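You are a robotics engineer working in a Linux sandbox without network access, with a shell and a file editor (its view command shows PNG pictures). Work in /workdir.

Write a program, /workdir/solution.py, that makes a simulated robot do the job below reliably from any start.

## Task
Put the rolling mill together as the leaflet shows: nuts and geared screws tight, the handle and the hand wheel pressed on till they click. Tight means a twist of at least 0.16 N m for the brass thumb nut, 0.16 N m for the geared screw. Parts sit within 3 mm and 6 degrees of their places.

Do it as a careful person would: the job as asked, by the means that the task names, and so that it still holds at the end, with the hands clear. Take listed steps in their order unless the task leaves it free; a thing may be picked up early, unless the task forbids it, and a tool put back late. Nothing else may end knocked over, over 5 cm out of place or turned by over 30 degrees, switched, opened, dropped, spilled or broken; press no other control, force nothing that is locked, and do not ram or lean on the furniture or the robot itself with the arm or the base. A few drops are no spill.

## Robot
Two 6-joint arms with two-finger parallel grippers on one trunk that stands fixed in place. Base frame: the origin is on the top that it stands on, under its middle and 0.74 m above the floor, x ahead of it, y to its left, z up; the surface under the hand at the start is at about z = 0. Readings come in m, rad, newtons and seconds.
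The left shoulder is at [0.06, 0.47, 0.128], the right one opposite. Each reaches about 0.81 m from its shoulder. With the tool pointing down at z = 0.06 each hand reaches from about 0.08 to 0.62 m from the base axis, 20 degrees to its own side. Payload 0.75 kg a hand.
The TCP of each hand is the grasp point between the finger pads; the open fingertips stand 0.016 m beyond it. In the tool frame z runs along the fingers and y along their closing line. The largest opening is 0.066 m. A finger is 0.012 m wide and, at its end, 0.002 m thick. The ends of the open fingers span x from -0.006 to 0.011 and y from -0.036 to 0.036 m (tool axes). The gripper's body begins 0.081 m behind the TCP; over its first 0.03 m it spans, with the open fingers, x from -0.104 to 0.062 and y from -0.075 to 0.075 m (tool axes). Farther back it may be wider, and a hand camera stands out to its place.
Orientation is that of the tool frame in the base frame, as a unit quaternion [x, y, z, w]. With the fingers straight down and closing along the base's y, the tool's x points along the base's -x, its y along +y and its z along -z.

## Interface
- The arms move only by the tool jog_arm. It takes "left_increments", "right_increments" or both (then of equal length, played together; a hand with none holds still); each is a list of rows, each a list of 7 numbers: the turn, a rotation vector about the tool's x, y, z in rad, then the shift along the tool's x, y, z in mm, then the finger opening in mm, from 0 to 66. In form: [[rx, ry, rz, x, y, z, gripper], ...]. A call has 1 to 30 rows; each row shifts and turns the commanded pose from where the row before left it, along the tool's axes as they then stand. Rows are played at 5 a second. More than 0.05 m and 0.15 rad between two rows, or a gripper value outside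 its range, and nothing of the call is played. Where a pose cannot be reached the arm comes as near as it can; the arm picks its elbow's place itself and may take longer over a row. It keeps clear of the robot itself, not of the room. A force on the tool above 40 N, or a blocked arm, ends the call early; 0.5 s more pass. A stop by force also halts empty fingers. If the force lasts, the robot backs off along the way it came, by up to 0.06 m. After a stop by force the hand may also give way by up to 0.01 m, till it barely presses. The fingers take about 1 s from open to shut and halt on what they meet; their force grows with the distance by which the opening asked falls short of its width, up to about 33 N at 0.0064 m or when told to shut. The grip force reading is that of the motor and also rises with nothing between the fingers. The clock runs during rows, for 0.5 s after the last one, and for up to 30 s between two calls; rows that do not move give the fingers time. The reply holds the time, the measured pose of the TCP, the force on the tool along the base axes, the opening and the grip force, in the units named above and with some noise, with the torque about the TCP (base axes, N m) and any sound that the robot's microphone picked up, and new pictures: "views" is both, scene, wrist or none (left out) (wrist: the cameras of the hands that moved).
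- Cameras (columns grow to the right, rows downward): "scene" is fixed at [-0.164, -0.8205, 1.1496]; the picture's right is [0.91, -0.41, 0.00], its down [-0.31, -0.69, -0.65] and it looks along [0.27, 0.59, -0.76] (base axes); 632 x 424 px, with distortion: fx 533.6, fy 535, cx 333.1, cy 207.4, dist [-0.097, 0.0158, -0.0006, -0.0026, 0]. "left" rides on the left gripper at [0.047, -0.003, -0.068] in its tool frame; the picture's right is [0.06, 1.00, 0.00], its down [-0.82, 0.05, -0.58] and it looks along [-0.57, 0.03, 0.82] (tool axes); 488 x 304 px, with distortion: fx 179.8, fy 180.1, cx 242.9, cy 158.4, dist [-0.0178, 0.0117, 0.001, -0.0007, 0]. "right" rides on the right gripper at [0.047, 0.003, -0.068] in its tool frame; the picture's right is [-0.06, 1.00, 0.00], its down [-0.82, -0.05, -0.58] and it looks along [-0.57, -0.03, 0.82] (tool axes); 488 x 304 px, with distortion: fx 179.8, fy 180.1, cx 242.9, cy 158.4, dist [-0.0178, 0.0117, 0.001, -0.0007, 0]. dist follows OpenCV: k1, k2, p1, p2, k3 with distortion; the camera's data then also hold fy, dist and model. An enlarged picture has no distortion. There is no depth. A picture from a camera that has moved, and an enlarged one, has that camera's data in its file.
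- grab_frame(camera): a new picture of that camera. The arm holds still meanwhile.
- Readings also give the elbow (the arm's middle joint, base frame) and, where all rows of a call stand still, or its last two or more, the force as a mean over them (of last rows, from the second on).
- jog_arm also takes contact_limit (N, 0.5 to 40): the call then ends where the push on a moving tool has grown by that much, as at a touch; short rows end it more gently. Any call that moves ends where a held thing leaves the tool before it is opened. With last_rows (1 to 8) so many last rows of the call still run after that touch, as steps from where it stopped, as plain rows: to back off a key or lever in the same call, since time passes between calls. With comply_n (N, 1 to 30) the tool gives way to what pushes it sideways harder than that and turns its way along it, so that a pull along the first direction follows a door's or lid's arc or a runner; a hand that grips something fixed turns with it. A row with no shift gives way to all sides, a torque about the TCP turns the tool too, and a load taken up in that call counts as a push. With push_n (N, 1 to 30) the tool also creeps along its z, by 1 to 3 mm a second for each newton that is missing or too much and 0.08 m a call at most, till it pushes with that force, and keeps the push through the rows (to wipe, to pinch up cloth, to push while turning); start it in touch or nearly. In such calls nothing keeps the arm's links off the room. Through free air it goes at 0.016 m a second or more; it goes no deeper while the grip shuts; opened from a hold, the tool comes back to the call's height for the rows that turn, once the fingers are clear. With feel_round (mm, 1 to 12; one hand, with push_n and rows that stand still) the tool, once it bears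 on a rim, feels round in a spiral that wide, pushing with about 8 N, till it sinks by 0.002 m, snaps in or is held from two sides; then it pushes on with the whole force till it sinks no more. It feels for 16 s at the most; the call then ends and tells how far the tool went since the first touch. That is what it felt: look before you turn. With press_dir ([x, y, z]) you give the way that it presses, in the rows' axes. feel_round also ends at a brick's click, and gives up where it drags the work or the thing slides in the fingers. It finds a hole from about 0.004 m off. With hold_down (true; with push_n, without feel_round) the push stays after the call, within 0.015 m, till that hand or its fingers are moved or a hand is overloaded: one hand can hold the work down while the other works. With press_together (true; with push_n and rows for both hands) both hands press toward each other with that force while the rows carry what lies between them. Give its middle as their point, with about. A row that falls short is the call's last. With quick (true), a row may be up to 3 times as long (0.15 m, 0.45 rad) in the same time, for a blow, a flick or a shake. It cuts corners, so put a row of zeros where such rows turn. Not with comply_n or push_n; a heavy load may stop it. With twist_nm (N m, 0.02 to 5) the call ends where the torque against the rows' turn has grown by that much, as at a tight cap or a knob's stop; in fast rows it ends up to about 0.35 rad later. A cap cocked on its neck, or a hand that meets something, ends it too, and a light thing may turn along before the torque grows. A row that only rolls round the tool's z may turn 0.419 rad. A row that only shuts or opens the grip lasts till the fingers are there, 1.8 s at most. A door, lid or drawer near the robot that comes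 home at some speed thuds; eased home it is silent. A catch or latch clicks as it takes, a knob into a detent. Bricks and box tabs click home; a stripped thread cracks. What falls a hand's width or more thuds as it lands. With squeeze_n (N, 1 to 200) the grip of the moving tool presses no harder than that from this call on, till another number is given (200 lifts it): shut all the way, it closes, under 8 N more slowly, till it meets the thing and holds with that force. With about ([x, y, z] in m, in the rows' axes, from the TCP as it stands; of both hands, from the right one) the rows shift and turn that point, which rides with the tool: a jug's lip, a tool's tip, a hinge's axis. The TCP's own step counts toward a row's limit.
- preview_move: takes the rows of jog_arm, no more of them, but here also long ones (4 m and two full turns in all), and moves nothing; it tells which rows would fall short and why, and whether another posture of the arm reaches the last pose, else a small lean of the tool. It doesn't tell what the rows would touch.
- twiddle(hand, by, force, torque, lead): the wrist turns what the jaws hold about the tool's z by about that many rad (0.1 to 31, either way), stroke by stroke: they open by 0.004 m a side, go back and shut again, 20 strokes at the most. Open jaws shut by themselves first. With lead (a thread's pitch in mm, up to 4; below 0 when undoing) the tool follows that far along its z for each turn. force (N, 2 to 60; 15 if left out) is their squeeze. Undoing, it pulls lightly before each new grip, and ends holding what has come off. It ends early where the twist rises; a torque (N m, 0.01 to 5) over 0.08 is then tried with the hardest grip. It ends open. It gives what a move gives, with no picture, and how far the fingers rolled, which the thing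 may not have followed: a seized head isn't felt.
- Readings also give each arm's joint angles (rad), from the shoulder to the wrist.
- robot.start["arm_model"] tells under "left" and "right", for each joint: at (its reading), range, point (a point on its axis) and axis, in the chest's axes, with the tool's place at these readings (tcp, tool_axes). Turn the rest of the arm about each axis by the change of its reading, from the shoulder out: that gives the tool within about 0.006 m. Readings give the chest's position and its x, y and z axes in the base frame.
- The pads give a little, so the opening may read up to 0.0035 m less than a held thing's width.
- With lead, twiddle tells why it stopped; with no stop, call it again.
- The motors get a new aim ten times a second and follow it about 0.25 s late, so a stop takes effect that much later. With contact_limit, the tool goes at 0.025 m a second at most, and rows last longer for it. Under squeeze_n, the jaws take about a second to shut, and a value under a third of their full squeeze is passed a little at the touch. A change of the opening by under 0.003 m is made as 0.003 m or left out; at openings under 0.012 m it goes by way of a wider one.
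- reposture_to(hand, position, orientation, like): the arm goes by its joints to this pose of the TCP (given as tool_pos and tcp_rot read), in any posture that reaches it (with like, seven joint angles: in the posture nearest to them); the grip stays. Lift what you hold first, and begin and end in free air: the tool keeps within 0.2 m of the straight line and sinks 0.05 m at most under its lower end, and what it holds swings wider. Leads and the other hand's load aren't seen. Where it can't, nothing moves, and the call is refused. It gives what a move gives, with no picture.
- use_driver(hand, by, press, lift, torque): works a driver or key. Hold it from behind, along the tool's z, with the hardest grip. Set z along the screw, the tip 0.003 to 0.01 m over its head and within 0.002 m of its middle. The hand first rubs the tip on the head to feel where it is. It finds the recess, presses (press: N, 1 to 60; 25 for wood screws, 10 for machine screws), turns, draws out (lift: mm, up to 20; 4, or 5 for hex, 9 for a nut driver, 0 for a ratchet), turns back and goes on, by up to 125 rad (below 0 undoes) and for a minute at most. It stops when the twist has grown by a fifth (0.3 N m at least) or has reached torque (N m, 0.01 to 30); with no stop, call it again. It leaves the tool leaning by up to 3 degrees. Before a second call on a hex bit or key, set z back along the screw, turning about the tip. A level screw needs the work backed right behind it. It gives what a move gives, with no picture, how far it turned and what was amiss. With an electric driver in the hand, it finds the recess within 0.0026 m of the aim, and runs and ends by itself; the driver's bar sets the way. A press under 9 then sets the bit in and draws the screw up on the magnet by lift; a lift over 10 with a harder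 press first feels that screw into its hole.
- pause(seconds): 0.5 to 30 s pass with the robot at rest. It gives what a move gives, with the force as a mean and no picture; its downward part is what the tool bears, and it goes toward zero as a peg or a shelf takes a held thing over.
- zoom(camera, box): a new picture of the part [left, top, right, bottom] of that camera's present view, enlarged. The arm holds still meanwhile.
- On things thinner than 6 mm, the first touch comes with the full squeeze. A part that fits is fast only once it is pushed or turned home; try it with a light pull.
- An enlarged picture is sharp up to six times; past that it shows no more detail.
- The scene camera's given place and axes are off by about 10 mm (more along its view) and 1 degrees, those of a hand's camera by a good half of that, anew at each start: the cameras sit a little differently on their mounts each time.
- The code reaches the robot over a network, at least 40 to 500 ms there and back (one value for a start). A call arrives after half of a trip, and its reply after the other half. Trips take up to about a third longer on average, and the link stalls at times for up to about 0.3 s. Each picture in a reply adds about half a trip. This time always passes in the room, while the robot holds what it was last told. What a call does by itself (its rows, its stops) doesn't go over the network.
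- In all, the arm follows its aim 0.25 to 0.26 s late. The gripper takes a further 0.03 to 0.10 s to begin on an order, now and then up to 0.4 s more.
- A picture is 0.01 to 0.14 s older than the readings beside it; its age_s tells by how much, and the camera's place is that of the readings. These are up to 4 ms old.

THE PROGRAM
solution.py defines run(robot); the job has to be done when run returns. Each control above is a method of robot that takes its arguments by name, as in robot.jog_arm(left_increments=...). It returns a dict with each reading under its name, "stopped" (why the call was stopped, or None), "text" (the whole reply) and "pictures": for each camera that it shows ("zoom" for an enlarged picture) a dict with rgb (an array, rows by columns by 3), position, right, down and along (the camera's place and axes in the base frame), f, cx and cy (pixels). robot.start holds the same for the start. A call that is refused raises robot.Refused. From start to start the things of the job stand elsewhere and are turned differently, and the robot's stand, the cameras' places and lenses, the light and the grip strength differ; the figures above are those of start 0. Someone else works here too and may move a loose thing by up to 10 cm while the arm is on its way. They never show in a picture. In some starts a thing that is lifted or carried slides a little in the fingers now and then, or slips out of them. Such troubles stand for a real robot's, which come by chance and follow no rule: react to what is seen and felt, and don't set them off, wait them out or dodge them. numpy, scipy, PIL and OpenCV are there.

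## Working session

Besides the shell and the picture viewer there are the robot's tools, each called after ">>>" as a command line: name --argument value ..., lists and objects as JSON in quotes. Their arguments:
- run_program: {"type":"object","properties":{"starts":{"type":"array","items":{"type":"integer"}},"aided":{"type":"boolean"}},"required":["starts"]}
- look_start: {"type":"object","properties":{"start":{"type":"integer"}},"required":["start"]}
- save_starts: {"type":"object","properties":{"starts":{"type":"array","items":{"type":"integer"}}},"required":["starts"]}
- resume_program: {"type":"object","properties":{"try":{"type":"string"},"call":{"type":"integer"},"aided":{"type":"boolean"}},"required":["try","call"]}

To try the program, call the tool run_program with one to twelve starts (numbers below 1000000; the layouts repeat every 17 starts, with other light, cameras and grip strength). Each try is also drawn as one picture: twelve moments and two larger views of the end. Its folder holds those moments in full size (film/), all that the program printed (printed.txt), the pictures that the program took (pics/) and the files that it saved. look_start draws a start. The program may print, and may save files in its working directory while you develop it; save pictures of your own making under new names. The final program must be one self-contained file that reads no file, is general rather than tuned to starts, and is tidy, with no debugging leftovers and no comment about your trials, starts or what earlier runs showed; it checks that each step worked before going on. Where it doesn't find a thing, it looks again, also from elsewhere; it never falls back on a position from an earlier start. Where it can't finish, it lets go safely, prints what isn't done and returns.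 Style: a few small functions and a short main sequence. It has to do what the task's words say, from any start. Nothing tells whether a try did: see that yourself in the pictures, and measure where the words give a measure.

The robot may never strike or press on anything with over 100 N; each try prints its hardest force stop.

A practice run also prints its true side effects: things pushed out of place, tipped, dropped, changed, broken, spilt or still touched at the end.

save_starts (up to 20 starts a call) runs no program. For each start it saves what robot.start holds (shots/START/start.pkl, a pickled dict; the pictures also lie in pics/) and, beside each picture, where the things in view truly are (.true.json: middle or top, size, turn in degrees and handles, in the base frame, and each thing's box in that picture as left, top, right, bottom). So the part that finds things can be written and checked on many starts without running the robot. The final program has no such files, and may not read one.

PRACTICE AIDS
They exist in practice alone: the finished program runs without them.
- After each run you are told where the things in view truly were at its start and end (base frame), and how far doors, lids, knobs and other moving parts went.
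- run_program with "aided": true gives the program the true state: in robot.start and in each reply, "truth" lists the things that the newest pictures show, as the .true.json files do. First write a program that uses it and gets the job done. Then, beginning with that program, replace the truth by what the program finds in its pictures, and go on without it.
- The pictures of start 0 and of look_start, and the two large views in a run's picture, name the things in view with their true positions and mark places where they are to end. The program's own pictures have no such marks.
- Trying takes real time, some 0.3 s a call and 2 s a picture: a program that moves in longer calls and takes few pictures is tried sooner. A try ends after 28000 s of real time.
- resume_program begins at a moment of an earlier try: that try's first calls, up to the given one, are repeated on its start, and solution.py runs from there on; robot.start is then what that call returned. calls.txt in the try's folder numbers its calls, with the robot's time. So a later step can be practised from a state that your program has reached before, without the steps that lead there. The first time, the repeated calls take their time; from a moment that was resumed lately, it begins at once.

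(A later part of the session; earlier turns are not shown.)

```bash
cd /workdir/dev; cat plan.py
```

```text
# ---------------------------------------------------------------- taking and putting

def identify(cell, arm, thing):
    """Make sure from close by what a part is and how it lies; whether it is as it was believed to be."""
    view, old = cell.picture(arm, [thing], 22), Thing(thing.kind, thing.pose)
    kinds = [kind for kind in twins(thing.kind) if sum(other.kind is kind and other.seat is not None for other in cell.things) < kind.count]
    found = recognise(view, kinds, thing, cell.near(thing.middle, thing), cell.boards)
    say('  identify', thing.kind.name, found and (found.kind.name, round(found.share, 2), found.middle - thing.middle, round(angle(found.pose[:3, 2], Z))))
    if not found or found.share < 0.45:
        raise Mishap(f'the {thing.kind.name} is not there')
    thing.kind, thing.sure = found.kind, True
    thing.pose = unspun(found.kind, nearest(found.pose @ symmetries(found.kind), old.pose), old.pose)
    return thing.kind is old.kind and angle_between(thing.pose, old.pose) < 6 and np.linalg.norm(thing.middle - old.middle) < 8


def reach_for(cell, carry):
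    """Bring the open fingers round the part, looking at it on the way; whether it lies as the plan took it to."""
    arm, thing, hold = carry.arm, carry.source.thing, carry.grasp.tool
    arm.opening, thing.pose = carry.take[2], carry.take[1] @ inv(hold)
    cell.travel(arm, arm.eased(thing.pose @ hold @ shift(z=-65)))
    if not (thing.sure or identify(cell, arm, thing)):
        return False
    arm.go(arm.eased(thing.pose @ hold @ shift(z=-25)), within=3)
    if not cell.see_part(arm, thing, [thing.pose]):
        raise Mishap(f'the {thing.kind.name} is not where it was')
    arm.go(thing.pose @ hold, within=1.3, tries=3, pace=10)
    say('  at part', round(thing.share, 2), dif(thing.pose @ hold, arm.tool), arm.force)
    if arm.off(thing.pose @ hold) > 4:
        raise Mishap(f'the hand does not get to the {thing.kind.name}')
    if carry.grasp.grazes:
        arm.push(2, -Z, 5)
        say('  grazed', dif(thing.pose @ hold, arm.tool), arm.force)
    return True


def lift(cell, carry):
    """Shut the fingers on the part and lift it."""
    arm, thing, grip = carry.arm, carry.source.thing, inv(carry.arm.tool) @ carry.source.thing.pose
    arm.grip(0.0, rest=2, squeeze_n=200)
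    say('  gripped', round(arm.width, 2), 'of', carry.grasp.width, 'force', arm.reply[arm.name + '_finger_force'])
    if abs(arm.width - carry.grasp.width + 0.5) > 3:
        raise Mishap(f'the fingers missed the {thing.kind.name}')
    thing.grip, thing.sure = shift(y=-apply(grip @ carry.grasp.tool, (2.5, 0, 13))[1]) @ grip, False
    arm.held, arm.hold = thing, arm.width
    if arm.go(pose(carry.source.way * max(40, carry.source.heights[-1])) @ arm.tool, tries=1, pace=15, contact_limit=25):
        let_go(arm, carry.take[2])
        raise Mishap(f'the {thing.kind.name} is stuck')
    before = thing.grip
    seen = cell.see_load(arm)
    say('  in hand', seen, round(thing.share, 2), round(arm.width, 2), dif(before, thing.grip))


def let_go(arm, opening):
    thing, arm.held = arm.held, None
    thing.pose, thing.grip = arm.tool @ thing.grip, None
    arm.grip(opening, rest=2)


def withdraw(cell, arm, way, far):
    """Draw the open hand back from what it has let go, along its own axis or along `way`, whichever is freer."""
    ways = (-arm.tool[:3, 2], way)
    rooms = [sum(cell.room(pose(each * h) @ arm.tool, arm.opening, most=2) for h in (6, 12, 20, 30)) for each in ways]
    arm.go(arm.eased(pose(ways[int(rooms[1] > rooms[0] + 1)] * far) @ arm.tool), tries=1, pace=15)


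def set_down(cell, arm, where, opening):
    """Stand the held part on the table in this pose."""
    thing = arm.held
    cell.travel(arm, arm.eased(shift(z=45) @ where @ inv(thing.grip)))
    cell.see_load(arm)
    arm.go(shift(z=8) @ where @ inv(thing.grip), pace=15)
    for _ in range(2):
        if (arm.tool @ thing.grip)[2, 3] > where[2, 3] + 1.5:
            arm.go(shift(z=-3) @ where @ inv(thing.grip), tries=1, pace=4, touching=True, contact_limit=20)
    say('  set down', dif(where, arm.tool @ thing.grip), arm.force)
    let_go(arm, opening)
    thing.pose = where
    withdraw(cell, arm, Z, 55)


def lay_aside(cell, arm):
    """Lay the held part on a free spot, whichever way up it is held."""
    thing, turns = arm.held, np.array([spin(Z, turn) for turn in range(0, 360, 30)])
    tools = []
    for spot, T in itertools.product(free_spots(cell, thing), turns @ pose(turn=arm.tool[:3, :3])):
        low = min(apply(T @ thing.grip, thing.kind.shape.skin)[:, 2].min(), apply(T, hand_shape(round(arm.width)).skin)[:, 2].min() - 3)
        tools.append(shift(*spot, -low) @ T)
    tools.sort(key=lambda T: float(arm.effort(T)))
    tool = next((T for T in tools if cell.room(shift(z=10) @ T, min(arm.width + 16, OPEN)) > 8), tools[0])
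    set_down(cell, arm, tool @ thing.grip, arm.width + 16)


class Fitting:
    """A held part on its way into its seat."""

    def __init__(self, cell, carry, step):
        self.cell, self.arm, self.thing, self.step = cell, carry.arm, carry.arm.held, step
        self.seat = step.seat @ inv(carry.target.pose) @ carry.put[1] @ inv(carry.grasp.tool)

    @property
    def way(self):
        return self.cell.frame.pose[:3, :3] @ self.step.way

    @property
    def offset(self):
        """From the seat to the part, in the frame's axes."""
        return (inv(self.cell.frame.pose) @ self.arm.tool @ self.thing.grip)[:3, 3] - self.seat[:3, 3]

    @property
    def height(self):
        return self.offset @ self.step.way

    @property
    def aside(self):
        return np.linalg.norm(np.cross(self.offset, self.step.way))

    def aim(self, height, outward=0.0):
        return self.step.at(self.cell, shift(x=outward) @ self.seat, height) @ inv(self.thing.grip)

    def approach(self):
        over = 160 - apply(self.seat, self.thing.kind.shape.skin)[:, 2].min() if self.step.way is Z else 0
        self.cell.travel(self.arm, self.arm.eased(self.aim(max(over, self.step.entry + 25))))
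        if over > self.step.entry + 40:
            self.look()

    def look(self):
        f0, g0 = self.cell.frame.pose, self.thing.grip
        ok = self.cell.see_mill(self.arm), self.cell.see_load(self.arm)
        say('  look', ok, 'mill', round(self.cell.frame.share, 2), dif(f0, self.cell.frame.pose), 'load', round(self.thing.share, 2), dif(g0, self.thing.grip), self.offset)
        if not ok[1]:
            raise Mishap(f'the {self.thing.kind.name} has shifted in the fingers')

    def line_up(self):
        """Hold the part just before its first narrow place, as exactly as the camera and the joints allow."""
        self.arm.go(self.aim(self.step.entry + 12), within=3, pace=15)
        self.look()
        for _ in range(4):
            self.arm.go(self.aim(min(self.height - 2, self.step.entry + 3) if self.aside < 2.5 else self.height), tries=1, pace=3, touching=self.height < self.step.entry + 1)
            say('  near', self.offset, angle_between(self.aim(0), self.arm.tool).round(2))
            if self.aside < 1.8 and self.height < self.step.entry + 5.5:
                break

    def sink(self, height, enough, pace, outward=0.0):
        """Move in to this height; whether the part got as far as `enough`. If it seems not to, it may have slid in the fingers."""
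        for _ in range(2):
            before = self.height
            if before > enough:
                self.arm.go(self.aim(height, outward), tries=1, pace=pace, touching=True, contact_limit=16)
                say('  sink', self.offset, 'to', height, self.arm.force)
            if self.height > before - 6:
                break
        if self.height > enough:
            g0 = self.thing.grip
            seen = self.cell.see_load(self.arm)
            say('  short', seen, round(self.thing.share, 2), dif(g0, self.thing.grip), self.offset)
        return self.height <= enough

    def feel(self, enough):
        """Feel round for the way in; whether the part got as far as `enough`."""
        self.arm.push(6, -self.way, feel_round=3)
        say('  felt', self.offset, self.arm.force)
        self.arm.relax()
        say('  relaxed', self.offset, self.arm.force)
        return self.height <= enough

    def enter(self, release):
        """Move in till the part may be let go; whether it got there."""
        entered, deep, outward = self.step.entry - 3.5, release + 2.5, self.step.outward
        if not (self.sink(max(self.step.entry - 7, release - 1.5), entered, 3) or self.feel(entered)):
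            return False
        for side in (1, -1, 1.6) if outward else (0,):
            if side not in (0, 1):
                self.arm.go(self.aim(self.height + 6, side * outward), tries=1, pace=3, touching=True)
            if self.sink(release - 1.5, deep, 7, side * outward):
                return True
        return self.feel(deep)

    def draw_out(self):
        """Go back to before the first narrow place; whether the part came along."""
        self.arm.go(pose(self.way * (self.step.entry + 9 - self.height)) @ self.arm.tool, tries=2, pace=6, contact_limit=14)
        say('  drawn out', self.offset, self.arm.force)
        return self.height > self.step.entry


def insert(cell, carry, step):
    """Bring the held part into its seat and let it go there; gives the seat, turned as the part is."""
    fitting, arm = Fitting(cell, carry, step), carry.arm
    for each in cell.arms:
        each.clicked = False
    try:
        fitting.approach()
        for _ in range(4):
            fitting.line_up()
            if fitting.enter(carry.put[3]) or not fitting.draw_out():
                break
        else:
            raise Mishap(f'the {step.kind.name} does not go in')
    except Slip as slip:
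        say('SLIP', slip, fitting.offset)
        if fitting.aside > 15:
            raise
    let_go(arm, carry.put[2])
    withdraw(cell, arm, fitting.way, 35)
    return fitting.seat


def inspect(cell, arm, step, thing, seat, rest):
    """Look whether a part stands in its seat at the height `rest`, and again from elsewhere if it seems not to.
    It is left with the pose in which it was seen."""
    heights, found = [rest] + [h for h in {*np.arange(5, 21, 5.0), step.entry} if rest + 3 < h <= step.entry], None
    for look in range(3):
        thing.pose = step.at(cell, seat, rest)
        cell.view_from_best(arm, thing, elsewhere=look > 0)
        cell.see_mill(arm)
        aimed, way = Thing(thing.kind, step.at(cell, seat, rest)), cell.frame.pose[:3, :3] @ step.way
        if cell.see_part(arm, thing, [step.at(cell, seat, h) for h in heights], 0.7 + 1.8 * np.abs(way)):
            offset = thing.middle - aimed.middle
            say('  inspect', round(thing.share, 2), cell.frame.pose[:3, :3].T @ offset, dif(aimed.pose, thing.pose)[3:])
            turn = np.degrees(np.abs(step_of(inv(aimed.pose) @ thing.pose)[3:]))
            if offset @ way < 2.8 and np.linalg.norm(np.cross(offset, way)) < 2.8 and (turn < (7, 7, 5)).all():
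                return True
            if found is not None:
                return False
            found = thing.pose
    if found is None:
        raise Mishap(f'the {step.kind.name} is not in the mill')
    thing.pose = found
    return False


# ---------------------------------------------------------------- screwing and pressing home

THREADS = {NUT: (1.25, 21.6, 3.5, 15), SCREW: (1.5, 49, 41, 8)}  # lead, width of the head, height of the fingertips, light squeeze
STROKE, FREE_RUN = 5.2, 34.0  # rad: one turn of the wrist, and how far a thread surely runs before it seats
TIGHT, ENOUGH = 0.25, 0.19  # N m: the twist aimed at, and the least that will do if the fingers slip


def press_home(cell, arm, way):
    """Press harder and harder till it clicks."""
    for force in (12, 16, 20, 24, 28, 30):
        if not cell.clicked:
            arm.push(force, way, 8)
            say('  pressed', force, arm.tool[:3, 3], arm.force, arm.clicked)


def come_over(cell, step, thing, tip, opening, roll):
    """Bring a hand upright over a part in the mill, with its last joint at `roll`, and look at the part from there.
    Gives the arm and the pose in which the fingertips are at the part's height `tip`."""
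    upright = shift(*thing.pose[:3, 3] + Z * (tip + 16)) @ DOWN
    arm = min(cell.arms, key=lambda each: backward(upright, each.side)[1])
    upright = upright @ spin(Z, np.degrees(arm.side * arm.joints(upright)[5] + roll))
    arm.opening, hold = opening, inv(pose(thing.pose[:3, 3])) @ upright
    cell.travel(arm, arm.eased(shift(z=40) @ upright))
    arm.go(arm.eased(shift(z=22) @ upright), within=3)
    before = thing.pose
    seen = cell.see_part(arm, thing, [thing.pose], (3, 3, 1))
    say('  over', arm.name, seen, round(thing.share, 2), dif(before, thing.pose))
    return arm, pose(thing.pose[:3, 3]) @ hold


def run_down(arm, squeeze, fast):
    """One stroke with a light grip, of which so many rad go fast; whether the twist rose."""
    arm.grip(0.0, squeeze_n=squeeze)
    return any(arm.roll(turn, pace, twist_nm=0.1) for turn, pace in ((fast, 0.41), (STROKE - fast, 0.1)) if turn > 0.05)


def pull_tight(arm):
    """Turn on in small steps with the hardest grip; the highest twist felt beyond the wrist's own friction."""
    arm.roll(0.06, 0.1)
    friction, peak, log = max(arm.twist, 0.0), 0.0, []
    arm.grip(0.0, rest=2, squeeze_n=200)
    for k in range(16):
        if peak < TIGHT and (k < 10 or peak > 0.1):
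            arm.roll(0.025 if arm.twist > friction + 0.07 else 0.04, 0.1)
            peak = max(peak, arm.twist - friction); log.append(round(float(arm.twist), 2))
    say('  pulled', round(friction, 2), log, round(arm.width, 1))
    return peak


def tighten(cell, step, thing):
    """Run a nut or a screw down its thread and pull it tight; the arm that did it, and whether it is tight."""
    lead, width, tip, squeeze = THREADS[step.kind]
    arm, start = come_over(cell, step, thing, tip, width + 12, -STROKE / 2)
    turned, peaks, seated = 0.0, [0.0], False
    for _ in range(18):
        goal = shift(z=-min(lead * turned / 2 / np.pi, step.rest)) @ start
        if not turned or arm.off(goal) > 2:
            arm.go(goal, within=1.2, tries=3, pace=6)
        before, d0 = arm.q[5], dif(goal, arm.tool)
        if seated:
            peaks.append(pull_tight(arm))
            seated = peaks[-1] > 0.1
        else:
            seated = run_down(arm, squeeze, np.clip(FREE_RUN - turned, 0, STROKE)) or turned > FREE_RUN
        turn = abs(arm.q[5] - before)
        say('  stroke', d0[:3], round(turned + turn, 1), seated, 'w', round(arm.width, 1), 'twist', round(arm.twist, 2), arm.tool[:3, 3] - goal[:3, 3])
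        arm.grip(width + 12, squeeze_n=200)
        if max(peaks) > (TIGHT if len(peaks) < 4 else ENOUGH) or len(peaks) > 6:
            break
        arm.roll(-turn, 0.41)
        if not seated:
            arm.play([[0, 0, 0, 0, 0, lead * turn / 2 / np.pi]])
        turned += turn
    arm.go(arm.eased(shift(z=30) @ arm.tool), tries=1)
    return arm, max(peaks) > ENOUGH


def press_handle(cell, step, thing):
    """Press the handle home with the tips of the shut fingers; the arm that did it, and whether it clicked."""
    arm, touch = come_over(cell, step, thing, 25.5, 40, 0)
    arm.grip(0.0, squeeze_n=200)
    arm.go(touch @ shift(-4, 0, -3), pace=6, tries=3, within=1.5, touching=True)
    press_home(cell, arm, -Z)
    arm.go(arm.eased(shift(z=30) @ arm.tool), tries=1)
    arm.opening = 40
    return arm, cell.clicked


def press_wheel(cell, step, thing):
    """Press the wheel home with a fingertip on each side of its hole; the arm that did it, and whether it clicked."""
    face, way = cell.frame.pose @ shift(*step.seat[:3, 3] + X * (step.rest + 21.6)), cell.frame.pose[:3, 0]
    options = [(arm, face @ spin(Y, lean) @ DOWN @ spin(Z, roll) @ shift(-edge, 0, -16))
               for arm in cell.arms for lean in (55, 45, 35) for roll, edge in ((0, 9), (180, -1))]
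    arm, touch = min(options, key=lambda each: each[0].effort(each[1]) / 10 + each[1][2, 2] * -3 - cell.room(pose(way * 12) @ each[1], 20, most=10))
    arm.opening = 20
    cell.travel(arm, arm.eased(pose(way * 25 + Z * 25) @ touch))
    seen, before = cell.see_mill(arm), face
    touch = cell.frame.pose @ shift(*step.seat[:3, 3] + X * (step.rest + 21.6)) @ inv(face) @ touch
    arm.go(pose(way * 12) @ touch, pace=10)
    arm.go(pose(way * 2) @ touch, pace=4, tries=3, within=1.5, touching=True)
    say('  at wheel', seen, touch[:3, 2], touch[:3, 0], dif(touch, arm.tool), arm.force)
    press_home(cell, arm, -way)
    arm.go(pose(way * 25) @ arm.tool)
    return arm, cell.clicked


def fasten(cell, step, thing, seat):
    """Screw or press a part home from where it rests; whether it is fast and in its place."""
    for _ in range(3):
        try:
            arm, fast = {HANDLE: press_handle, WHEEL: press_wheel}.get(step.kind, tighten)(cell, step, thing)
            if inspect(cell, arm, step, thing, seat, 0) and fast:
                return True
        except Mishap as mishap:
            say('MISHAP', mishap)
            for arm in cell.arms:
                get_clear(arm)
    return False


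# ---------------------------------------------------------------- the job

def get_clear(arm):
    """Open an empty hand and raise it."""
    if not arm.parked:
        arm.grip(max(arm.opening, arm.width + 12), squeeze_n=200)
        arm.go(arm.eased(shift(z=np.clip(260 - arm.tool[2, 3], 0, 60)) @ arm.tool), tries=1)


def recover(cell, arm, thing):
    """After a mishap with a part: get the hand free and forget where the part was. Gives the point to look near."""
    with contextlib.suppress(Mishap):
        if arm.held and arm.width > arm.hold - 4:
            lay_aside(cell, arm)
    with contextlib.suppress(Mishap):
        if arm.held:
            thing.pose, thing.grip, arm.held = arm.tool @ thing.grip, None, None
        get_clear(arm)
    cell.things.remove(thing)
    cell.doubted.append(thing)
    return thing.middle


def choose(cell, step):
    """The loose part to use for a step, or None. A bearing not yet seen from close by may be of either height."""
    things = [thing for thing in cell.loose() if thing.kind is step.kind or thing.kind in twins(step.kind) and not thing.sure]
    thing = min(things, default=None, key=lambda each: (each.kind is not step.kind, not each.sure,
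                                                        np.linalg.norm(each.middle - apply(cell.frame.pose, step.seat[:3, 3]))))
    if thing:
        thing.kind = step.kind
    return thing


def bring(cell, step, carry, target):
    """Carry a part to its seat or to a stop on the way; gives the seat if it got there."""
    if not reach_for(cell, carry):
        return None
    lift(cell, carry)
    if carry.target is target:
        return insert(cell, carry, step)
    return set_down(cell, carry.arm, carry.put[1] @ inv(carry.grasp.tool), carry.put[2])


def install(cell, step):
    """Carry out a step of the leaflet; whether it is done."""
    lost = stuck = None
    for _ in range(12):
        if not stuck and (lost is not None or not choose(cell, step)):
            search(cell, step.kind, lost)
        thing, lost = stuck or choose(cell, step), None
        if not thing or sum(arm.bumps for arm in cell.arms) > 6:
            say('none known'); return False
        source, target = step.place(cell, thing, thing.pose) if stuck else Place(cell, thing, thing.pose), step.place(cell, thing)
        carry, stuck = plan(source, target), None
        if not carry:
            say('no plan', thing.kind.name, thing.middle.round(), round(angle(thing.pose[:3, 2], Z)))
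            cell.things.remove(thing)
            cell.doubted.append(thing)
            lost = thing.middle
            continue
        say('PLAN', thing.kind.name, thing.middle.round(), carry.arm.name, round(carry.cost, 1), 'w', carry.grasp.width, 'tilt', round(angle(carry.take[1][:3, 2], -Z)), round(angle(carry.put[1][:3, 2], -Z)), 'drop', round(carry.put[3], 1), 'direct' if carry.target is target else carry.target.pose[:3, 3])
        try:
            seat = bring(cell, step, carry, target)
            if seat is None:
                continue
            if not inspect(cell, carry.arm, step, thing, seat, step.rest):
                stuck, thing.sure = thing, True
                continue
        except Mishap as mishap:
            say('MISHAP', mishap, carry.arm.tool[:3, 3].round())
            carry.grasp.discourage()
            lost = recover(cell, carry.arm, thing)
            continue
        done = not step.rest or fasten(cell, step, thing, seat)
        thing.seat = seat
        cell.place_mill(cell.frame.pose)
        cell.rebuild_mill()
        return done
    return False
```

```bash
cd /workdir/dev; cat harness.py x4.py x5.py; cat ed.py o.sh sv.py dry.py mock.py lib.py
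```

```text
import pickle, time, os, re, glob
np.set_printoptions(precision=2, suppress=True, linewidth=200)
OUT = open('out.txt', 'w', buffering=1)
CALLS, SIM, VIEWS, CAP = [0], [0.0], [0], [2800]
def say(*a): print(f'[{CALLS[0]} {SIM[0]:.0f}s v{VIEWS[0]}]', *a, file=OUT)
def dif(A, B):
    s = step_of(inv(A) @ B); return np.r_[s[:3], np.degrees(s[3:])].round(1)
START = int((re.findall(r'start(\d+)', os.getcwd()) or [os.environ.get('START', 0)])[0])
JOGS = open('jogs.pkl', 'wb')
class Proxy:
    def __init__(s, robot): s.robot, s.start, s.Refused = robot, robot.start, robot.Refused
    def __getattr__(s, name):
        def call(**k):
            r = getattr(s.robot, name)(**k); CALLS[0] += 1
            SIM[0] = r.get('time', SIM[0])
            if SIM[0] > CAP[0]: CAP[0] = 1e9; raise TimeoutError('cap')
            if name != 'zoom': pickle.dump((CALLS[0], name, k, {a: b for a, b in r.items() if a not in ('pictures', 'truth')}), JOGS); JOGS.flush()
            if r.get('stopped') or name not in ('jog_arm', 'zoom') or 'push_n' in k or 'sound' in r:
                say('   >', name, ' '.join(l for l in r['text'].split('\n') if not re.match(r'(time|left_|right_|chest|(left|right) joints allow)', l))[:420])
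            return r
        return call
os.makedirs('views', exist_ok=True)
LAST = []
def flush_view():
    for v, n in LAST:
        im = (255 * (v.rgb / 255) ** 0.7).astype(np.uint8); im = cv2.resize(im, None, fx=1.5, fy=1.5, interpolation=cv2.INTER_CUBIC)
        for k, (name, shape, seen, share, others) in enumerate(v.drawn):
            P, _ = v.edges(shape, seen, others, 500)
            for u in v.project(apply(seen, P)): cv2.circle(im, tuple(int(round(((a + .5) * 1.5 - .5) * 16)) for a in u), 13, (0, 255, 0), -1, cv2.LINE_AA, 4)
            cv2.putText(im, f'{n} {name} {share:.2f}', (4, 16 + 16 * k), 0, .5, (255, 0, 255), 1, cv2.LINE_AA)
        if not v.drawn: cv2.putText(im, f'{n}', (4, 16), 0, .5, (255, 0, 255), 1, cv2.LINE_AA)
        cv2.imwrite(f'views/{n:03d}.jpg', im[..., ::-1])
        pickle.dump(dict(png=cv2.imencode('.png', v.rgb)[1], f=v.f, cx=v.centre[0], cy=v.centre[1], q=v.q, errors=v.errors, side=v.arm.side, width=v.width,
                         drawn=[(d[0], d[2], d[3]) for d in v.drawn], world=v.world), open(f'views/{n:03d}.pkl', 'wb'))
    LAST.clear()
CELL = []
def world_of(cell): return [(t.kind.name, t.pose, t.seat, t.grip) for t in cell.things]
_zoom = Arm.zoom
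def _logzoom(self, box):
    flush_view(); v = _zoom(self, box); VIEWS[0] += 1
    v.drawn, v.errors, v.world = [], self.errors.copy(), world_of(CELL[0]) if CELL else None
    LAST.append((v, VIEWS[0])); return v
Arm.zoom = _logzoom
_track = track
def track(view, kind, seen, covariance, others, reach):
    r = _track(view, kind, seen, covariance, others, reach)
    view.drawn.append((kind.name, kind.look, r[0], r[2], others)); return r
_recognise = recognise
def recognise(view, kinds, middle, hiding, *a, **k):
    t = _recognise(view, kinds, middle, hiding, *a, **k); view.drawn.clear()
    if t: view.drawn.append(('? ' + t.kind.name, t.kind.look, inv(view.camera) @ t.pose, t.share, view.blockers(hiding)))
    return t
KK = {k.name: k for k in PARTS + (FRAME, LEAFLET, ROLLER_BOARD, PARTS_BOARD, ROBOT, UNSEEN, WALL)}
def checkpoint(cell, name):
    pickle.dump(dict(calls=CALLS[0], state=cell.calibration.state, cov=cell.calibration.covariance, world=world_of(cell),
                     arms=[(a.slack, a.opening, a.parked, a.held and cell.things.index(a.held)) for a in cell.arms]), open(f'cp_{name}.pkl', 'wb'))
    say('checkpoint', name)
def restore(robot, path=None, fresh=False):
    path = path and sorted(glob.glob(f'/workdir/runs/{path[0]}_start{START}/cp_{path[1]}.pkl'))[-1]
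    cell = Cell(Proxy(robot)); CELL.append(cell); cal = cell.calibration
    if path:
        c = pickle.load(open(path, 'rb')); CALLS[0] = 0 if fresh else c['calls']; cell.things = []
        for name, T, seat, grip in c['world']:
            cell.things.append(Thing(KK[name], T)); cell.things[-1].seat, cell.things[-1].grip = seat, grip
        for a, (slack, opening, parked, held) in zip(cell.arms, c['arms']): a.slack, a.opening, a.parked, a.held = slack, opening, parked, held and cell.things[held]
        for a in cell.arms:
            a.hold = a.width
            if fresh: a.slack, a.parked, a.opening = np.zeros(6), False, OPEN
        if cell.things[1].kind is not WALL: cell.things.insert(1, Thing(WALL, shift(y=590 if START in (4, 8) else 640)))
        cell.place_wall(cell.things[1].pose[1, 3])
    else:
        start_up(cell); checkpoint(cell, 'start'); return cell
    cal.state, cal.covariance = c['state'], c['cov']
    for a in cell.arms: a.errors = cal.state[cal.block(a)]
    cell.frame = [t for t in cell.things if t.kind is FRAME][0]; cell.boards = [t for t in cell.things if t.kind in (ROLLER_BOARD, PARTS_BOARD)]
    cell.rebuild_mill()
    return cell


def work(cell, which):
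    try:
        for k in which:
            t0 = time.process_time()
            n = sum(t.seat is not None for t in cell.things); say('STEP', k)
            if not install(cell, STEPS[k]):
                say('FAILED', k)
                if n == sum(t.seat is not None for t in cell.things): break
            checkpoint(cell, k); say('cpu', round(time.process_time() - t0, 1))
    except Exception as e:
        import traceback; say(traceback.format_exc()[-900:])
        say('MISHAP', e); checkpoint(cell, 'mishap'); cell.arms[0].zoom([0, 0, 488, 304]); cell.arms[1].zoom([0, 0, 488, 304])
    finally:
        flush_view()




def run(robot):
    try:
        cell = restore(robot)
        work(cell, range(20))
        for arm in cell.arms: cell.park(arm)
        say('END', cell.arms[0].bumps, cell.arms[1].bumps)
    except Exception:
        import traceback; say(traceback.format_exc()[-900:]); flush_view()

def run(robot):
    try:
        cell = restore(robot, ('022', 'start'), True)
        arm = cell.arms[1]
        spot = free_spots(cell, [t for t in cell.things if t.kind is GEAR][0])[0]
        T = arm.eased(shift(*spot, 60) @ DOWN)
        cell.travel(arm, T); arm.grip(0.0)
        arm.go(shift(z=-43) @ T, touching=True, pace=6)
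        say('at', arm.tool[:3, 3], arm.force)
        for k in range(12):
            if arm.force[2] < 24: arm.jog([[0, 0, 0, 0, 0, 1.5], np.zeros(6), np.zeros(6)])
            say('down', arm.tool[:3, 3], arm.force)
        for axis, size in ((3, 3), (4, 3), (0, 0.012), (1, 0.012)):
            for s in (1, 1, 1, -1, -1, -1, -1, -1, -1, 1, 1, 1):
                arm.jog([np.eye(6)[axis] * size * s, np.zeros(6), np.zeros(6)])
                say(axis, s, arm.tool[:3, 3], arm.force, arm.reply['right_wrist_torque'])
        say('push'); arm.push(20, -Z, 8, comply_n=2); say(arm.tool[:3, 3], arm.force)
        arm.go(shift(z=60) @ arm.tool)
    except Exception:
        import traceback; say(traceback.format_exc()[-900:]); flush_view()
def sub(f,a,b):
    s=open(f).read(); assert s.count(a)==1,(f,a,s.count(a)); open(f,'w').write(s.replace(a,b))
#!/bin/bash
# o.sh run_start 'from pattern' [lines] [width]
sed -n "/$2/,\$p" /workdir/runs/*${1/_/_start}/out.txt | sed -E 's/np.float64//g; s/ +/ /g; s/\[ /[/g' | cut -c1-${4:-260} | head -${3:-60}
"""sv.py RUNDIR cols scale n n n-m ... -> pics/m.png"""
import sys,cv2,glob
sys.path.insert(0,'/workdir/dev'); from showlog import sheet
ims=[];d=None
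for a in sys.argv[3:]:
    if '_' in a: d=glob.glob(f'/workdir/runs/*{a.replace("_","_start")}')[0]; continue
    r=[int(x) for x in a.split('-')]
    ims+=[im[...,::-1] for n in range(r[0],r[-1]+1) if (im:=cv2.imread(f'{d}/views/{n:03d}.jpg')) is not None]
sheet(ims,'/workdir/pics/m.png',int(sys.argv[1]),float(sys.argv[2]))
"""dry.py START [words]: mock run from the saved survey world (no startup)."""
import sys,os,pickle,glob,numpy as np
os.makedirs('/tmp/dry',exist_ok=True); os.chdir('/tmp/dry'); n=os.environ['START']=sys.argv[1]
sys.path.insert(0,'/workdir/dev'); from mock import Mock
G={}; exec(compile(open('/workdir/solution.py').read(),'solution.py','exec'),G)
G['Arm'].softness=lambda s,q:np.zeros((2,6))
_t=G['_track']; G['_track']=lambda v,k,seen,*a:(lambda r:(seen,r[1],0.8))(_t(v,k,seen,*a))
def rec(view,kinds,b,*a,**k):
    t=G['Thing'](b.kind,b.pose); t.share=.8; return t
G['_recognise']=rec
_p=G['lift']
def lift(cell,carry): M.width=carry.grasp.width; return _p(cell,carry)
G['lift']=lift
W=[G['Thing'](G['KK'][a],b) for a,b,_ in pickle.load(open(f'/workdir/dev/world{n}.pkl','rb'))]
def find_frame(cell): cell.calibration.begin(W[0].pose); return cell.arms[0]
G['find_frame']=find_frame; G['find_fixtures']=lambda *a:(W[1:4],640.); _fp=G['find_parts']
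G['find_parts']=lambda *a:W[4:] if len(a[1])>19 else []
M=Mock(G,int(n))
try: G['run'](M)
finally: print('\n'.join(l[:200] for l in open('out.txt').read().split('\n') if any(w in l for w in sys.argv[2:] or ['PLAN','FAIL','MISHAP','no plan'])))
"""Kinematic stand-in for the robot, to catch plain programming errors."""
import pickle, numpy as np
class Mock:
    Refused=RuntimeError
    def __init__(s,G,n=0):
        s.G=G; s.start=pickle.load(open(f'/workdir/shots/{n}/start.pkl','rb')); s.r=dict(s.start); s.calls=0
    def jog_arm(s,**k):
        G=s.G; s.calls+=1; r=dict(s.r); r['stopped']=None; r['text']=''
        for name,side in (('left',1),('right',-1)):
            rows=k.get(name+'_increments')
            if not rows: continue
            assert len(rows)<=30
            T=G['pose'](1000*np.array(r[name+'_tool_pos']),G['Rotation'].from_quat(r[name+'_tcp_rot']).as_matrix())
            for w in rows:
                assert np.linalg.norm(w[3:6])<=50 and (np.linalg.norm(w[:3])<=.15 or np.linalg.norm(w[:2])+np.linalg.norm(w[3:6])==0 and abs(w[2])<.419) and 0<=w[6]<=66,w
                T=T@G['nudge'](np.r_[w[3:6],w[:3]])
            q=G['backward'](T,side)[0]
            r[name+'_tool_pos']=T[:3,3]/1000; r[name+'_tcp_rot']=G['Rotation'].from_matrix(T[:3,:3]).as_quat()
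            r[name+'_joint angles']=np.insert(q,2,0); r[name+'_grip_width']=(w[6] or getattr(s,'width',0))/1000
        s.r=r; return r
    def zoom(s,camera,box):
        k=488/(box[2]-box[0]); rgb=np.random.randint(100,110,(308,488,3)).astype(np.uint8); rgb[140:160,230:260]=(20,40,120)
        return dict(pictures=dict(zoom=dict(rgb=rgb,f=180*k,cx=(243-box[0])*k,cy=(158-box[1])*k)))
import pickle, sys, json, time, os
sys.path.insert(0,'/workdir/dev')
exec(open('/workdir/dev/devlib.py').read())
for _f in ('kinem','parts','kinds','arm','calib','survey','sight','grasp','world','steps','start','plan'):
    if os.path.exists(f'/workdir/dev/{_f}.py'): exec(compile(open(f'/workdir/dev/{_f}.py').read(),_f+'.py','exec'))
class FakeRobot:
    def __init__(s,n=0): s.start=pickle.load(open(f'/workdir/shots/{n}/start.pkl','rb'))
import glob
def rundir(n): return sorted(glob.glob(f'/workdir/runs/01[01]_start{n}' if n<15 else f'/workdir/runs/012_start{n}'))[-1]
def load(n,tags=None,d=None):
    d=d or rundir(n); L=pickle.load(open(d+'/log.pkl','rb')); st=pickle.load(open(d+'/extra.pkl','rb'))['state']
    out=[]
    for e in L:
        if tags and e['tag'] not in tags: continue
        er=st[:12] if e['side']==1 else st[12:24]
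        a=Arm.__new__(Arm); a.side=e['side']; a.errors=er; a.q=e['q']; a.width=e['width']
        v=View(e['pic'],a); v.side=e['side']; v.tag=e['tag']; v.fingers=v.blockers([])[0]; out.append(v)
    return out,shift(*st[24:26])@spin(Z,np.degrees(st[26]))
def ortho(v,x,y,z,k=2,T=np.eye(4),grid=20):
    gx,gy=np.meshgrid(np.arange(x[0],x[1],1/k),np.arange(y[0],y[1],1/k),indexing='ij')
    u=v.project(apply(inv(v.camera)@T,np.dstack([gx,gy,np.full_like(gx,z)]))).astype(np.float32)
    im=cv2.remap(v.rgb,u[...,0],u[...,1],cv2.INTER_CUBIC)
    if grid:
        for a in range(int(np.ceil(x[0]/grid))*grid,int(x[1]),grid):
            cv2.putText(im,str(a),(0,int((a-x[0])*k)+4),0,.35,(255,0,255),1)
            for b in range(int(np.ceil(y[0]/grid))*grid,int(y[1]),grid): cv2.circle(im,(int((b-y[0])*k),int((a-x[0])*k)),1,(255,0,255),-1)
        for b in range(int(np.ceil(y[0]/grid))*grid,int(y[1]),grid): cv2.putText(im,str(b),(int((b-y[0])*k)-12,9),0,.33,(255,0,255),1)
    return im
def truth(n):
    seen={}
    for f in glob.glob(f'/workdir/shots/{n}/pics/*.true.json'):
        for t in json.load(open(f))['things']: seen[t['name'],tuple(t['centre'])]=t
    return list(seen.values())
KK={k.name:k for k in PARTS+(FRAME,LEAFLET,ROLLER_BOARD,PARTS_BOARD,ROBOT,WALL,UNSEEN)}
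def loadview(run,n):
    d=glob.glob(f'/workdir/runs/*{run.replace("_","_start")}')[0]; e=pickle.load(open(f'{d}/views/{n:03d}.pkl','rb'))
    a=Arm.__new__(Arm); a.side=e['side']; a.errors=e['errors']; a.q=e['q']; a.width=e['width']; a.held=None
    v=View(dict(rgb=cv2.imdecode(e['png'],1),f=e['f'],cx=e['cx'],cy=e['cy']),a); v.drawn=e['drawn']; v.things=[]
    for name,T,seat,grip in e['world'] or []:
        v.things.append(Thing(KK[name],T)); v.things[-1].seat,v.things[-1].grip=seat,grip
    return v
def cell_from(path,n=0):
    c=pickle.load(open(path,'rb')); cell=Cell(FakeRobot(n)); cell.things=[]; cal=cell.calibration
    for name,T,seat,grip in c['world']:
        cell.things.append(Thing(KK[name],T)); cell.things[-1].seat,cell.things[-1].grip=seat,grip
    cal.state,cal.covariance=c['state'],c['cov']
    if cell.things[1].kind is not WALL: cell.things.insert(1, Thing(WALL, shift(y=590 if n in (4, 8) else 640)))
    cell.place_wall(cell.things[1].pose[1, 3])
    for a in cell.arms: a.errors=cal.state[cal.block(a)]
    cell.frame=[t for t in cell.things if t.kind is FRAME][0]; cell.boards=[t for t in cell.things if t.kind in (ROLLER_BOARD,PARTS_BOARD)]
    cell.rebuild_mill(); return cell
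def say(*a): print(*a)
def dif(A, B):
    s = step_of(inv(A) @ B); return np.r_[s[:3], np.degrees(s[3:])].round(1)
```

```bash
cd /workdir/dev; ./o.sh 023_23 'STEP 18' 75 230; ls /workdir/runs | tail -16
```

```text
[850 1756s v214] STEP 18
[850 1756s v214] PLAN handle [149. -195. 9.] right 7.3 w 17 tilt 15 75 drop 4.5 direct
[852 1764s v215] identify handle ('handle', 0.92, array([0.71, 0.01, 0.47]), 90)
[855 1769s v216] at part 0.8 [0.7 -0.3 0.7 0. 0.4 0.4] [0. 0.2 1.7]
[856 1771s v216] gripped 16.7 of 17 force 33.4
[858 1774s v217] in hand True 0.74 16.7 [0.1 -0.1 1. 0.2 -0.1 -0.4]
[863 1785s v219] look (True, True) mill 0.73 [-0.5 0.3 -1.1 0. 0.7 -1. ] load 0.76 [-0. 0.1 0. -0.1 0.3 1.2] [-2.19 -2.21 21.44]
[864 1787s v219] near [0.03 -0.17 19.7 ] 0.52
[865 1789s v219] near [2.17 -0.61 10.85] 0.35
[866 1791s v219] near [0.56 -0.15 9.42] 0.46
[867 1793s v219] sink [0.47 -0.03 4.77] to 3 [-0.3 -0.1 4.9]
[872 1800s v221] guesses [(0.76, [0.0, -0.3, -0.2]), (0.26, [0.7, -0.2, 3.6]), (0.54, [0.1, -1.1, -0.6])]
[872 1800s v221] inspect 0.76 [0.49 -0.1 -0.21] [-1.1 2.1 -4.9]
[876 1812s v222] over left True 0.86 [0.8 1.9 -0.2 -0.7 -4.6 -3.4]
[879 1818s v222] > jog_arm 
[879 1818s v222] pressed 12 [296.1 31.97 213.7 ] [1.2 -2.6 15.3] False
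[880 1820s v222] > jog_arm 
[880 1820s v222] pressed 16 [295.88 32.36 213.64] [1.4 -3.3 18. ] False
[881 1823s v222] > jog_arm heard: snap
[881 1823s v222] pressed 20 [296.1 32.77 212.91] [0.7 -0.9 23.1] True
[885 1830s v224] guesses [(0.44, [0.7, -0.1, -0.8]), (0.35, [-0.1, 1.9, 2.4]), (0.41, [0.4, 0.8, -0.1])]
[885 1830s v224] inspect 0.44 [0.3 0.27 -0.83] [-1.6 -1.6 -3. ]
[885 1830s v224] checkpoint 18
[885 1830s v224] cpu 2.8
[885 1830s v224] STEP 19
[885 1830s v224] PLAN hand wheel [254. -324. 36.] right 1.2 w 55.6 tilt 16 25 drop 3.5 direct
[888 1842s v225] identify hand wheel ('hand wheel', 0.77, array([-0.01, 2.7 , 0.32]), 91)
[891 1847s v226] at part 0.84 [0.5 0.1 0.8 0.2 -0.1 -0.2] [0.1 -0.5 1.1]
[892 1849s v226] gripped 54.7 of 55.6 force 33.0
[894 1852s v227] in hand True 0.86 54.7 [-0. -1.5 0.4 -0.1 -0. 0. ]
[898 1859s v229] look (True, True) mill 0.87 [1. 1.5 1. 0.2 -0.1 -0.7] load 0.84 [0. -0.2 0.2 -0. 0. -0. ] [30.26 0.16 0.43]
[899 1862s v229] near [21.48 0.42 1.04] 0.34
[900 1865s v229] sink [11.75 -0.03 0.05] to 12.5 [-2.3 -2.5 -0.7]
[901 1867s v229] sink [2.45 -0.17 0.23] to 2.0 [-2.6 -4.8 -0.4]
[906 1875s v231] guesses [(0.78, [0.0, -0.1, 0.2]), (0.75, [0.0, -0.3, 0.3]), (0.35, [0.1, 0.2, 12.7]), (0.36, [0.2, -0.4, 11.5])]
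[906 1875s v231] inspect 0.78 [0.24 -0.23 0.08] [0.1 0.9 0. ]
[913 1891s v232] at wheel True [-0.3 0.64 -0.7 ] [0.29 -0.64 -0.71] [1.2 -0.7 -1.2 0.1 -0. 0.2] [2.2 2.1 -1.4]
[914 1893s v232] > jog_arm 
[914 1893s v232] pressed 12 [349.24 -51.91 70.57] [-0.2 -11.2 -1.9] False
[915 1896s v232] > jog_arm 
[915 1896s v232] pressed 16 [352. -49.85 69.45] [-2.3 -22.3 2.6] False
[916 1898s v232] > jog_arm 
[916 1898s v232] pressed 20 [354.1 -48.35 67.92] [-3.8 -25.7 2.8] False
[917 1900s v232] > jog_arm 
[917 1900s v232] pressed 24 [354.29 -47.71 67.24] [-4.1 -31.2 6.8] False
[918 1903s v232] > jog_arm stopped in row 8 (right hand): the held thing left the tool; the commanded pose is now the measured one
[918 1903s v232] pressed 28 [354.9 -48.41 66.73] [-3.2 -3.8 1.6] False
[919 1905s v232] > jog_arm stops so far: 1, the hardest at 40 N stopped in row 7 (right hand): the force on the tool passed its limit at 40 N (the readings are from after the stop); the commanded pose is now the measured one
[919 1905s v232] pressed 30 [356.61 -46.6 66.35] [-3.2 -3. 3. ] False
[924 1910s v234] guesses [(0.92, [-0.5, 0.4, 1.6]), (0.93, [-0.7, -0.0, 2.3]), (0.93, [-0.9, -0.5, 2.9]), (0.36, [-1.1, 0.7, 13.3]), (0.33, [-1.4, 1.1, 15.6])]
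[924 1910s v234] inspect 0.93 [2.88 1.14 0.67] [-1.3 -2.4 0. ]
[927 1915s v236] guesses [(0.87, [-0.7, 0.3, 2.1]), (0.87, [-0.7, 0.2, 2.1]), (0.86, [-0.7, 0.1, 2.2]), (0.36, [-1.2, 0.5, 13.6]), (0.24, [3.1, -1.1, 20.4])]
[927 1915s v236] inspect 0.87 [2.14 1.22 -0.04] [-1.4 -2.1 -0. ]
[932 1929s v237] at wheel True [-0.37 0.73 -0.57] [0.25 -0.52 -0.82] [0.9 -1.2 -1. 0. 0.1 -0.3] [0.8 1.7 -3.2]
[933 1932s v237] > jog_arm stops so far: 1, the hardest at 40 N
[933 1932s v237] pressed 12 [354.98 -49.34 69.55] [-1.2 -13.9 -2. ] False
[934 1934s v237] > jog_arm stops so far: 1, the hardest at 40 N
[934 1934s v237] pressed 16 [356.57 -47.26 68.26] [-4. -21.8 -0.3] False
[935 1936s v237] > jog_arm stops so far: 1, the hardest at 40 N
[935 1936s v237] pressed 20 [357.18 -46.57 67.73] [-7.3 -27.3 2.2] False
[936 1939s v237] > jog_arm stops so far: 1, the hardest at 40 N
[936 1939s v237] pressed 24 [358.19 -45.87 67.22] [-6.6 -30.6 3.2] False
[937 1941s v237] > jog_arm stops so far: 1, the hardest at 40 N
[937 1941s v237] pressed 28 [363.74 -40. 66.67] [-3.8 -32.4 1.3] False
[938 1944s v237] > jog_arm stops so far: 2, the hardest at 40 N stopped in row 7 (right hand): the arm was blocked (hand on something outside); the commanded pose is now the measured one
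[938 1944s v237] pressed 30 [367.69 -36.76 66.5 ] [-1.5 -2.2 0.8] False
[943 1949s v239] guesses [(0.89, [-2.1, 1.1, -0.6]), (0.9, [-2.3, 0.6, 0.1]), (0.91, [-2.4, 0.1, 0.8]), (0.29, [-4.1, 1.7, 13.6]), (0.27, [-3.5, 1.6, 16.2])]
[943 1949s v239] inspect 0.91 [0.75 3.15 0.56] [-2.5 -3.8 0. ]
[946 1954s v241] guesses [(0.83, [-1.0, 0.4, 1.4]), (0.83, [-1.0, 0.2, 1.5]), (0.83, [-1.0, 0.0, 1.5]), (0.37, [-1.5, 0.5, 13.2]), (0.31, [-0.9, -0.0, 13.5])]
[946 1954s v241] inspect 0.83 [1.38 1.31 -0.09] [-0.8 -1. 0. ]
[952 1972s v242] at wheel True [-0.43 0.69 -0.58] [-0.3 0.49 0.82] [-1.1 0.4 -1.4 -0.2 -0.1 -0.2] [-1.3 -1.7 0.5]
[953 1974s v242] > jog_arm stops so far: 2, the hardest at 40 N
[953 1974s v242] pressed 12 [367.98 -40.19 57.92] [1.9 -7.5 2. ] False
[954 1976s v242] > jog_arm stops so far: 2, the hardest at 40 N
[954 1976s v242] pressed 16 [370.88 -37.94 58.99] [-1.3 -22.9 8.6] False
022_start14
022_start2
022_start7
023_start20
023_start21
023_start22
023_start23
023_start25
023_start26
023_start27
023_start28
023_start29
023_start31
023_start32
023_start33
024_start0
```

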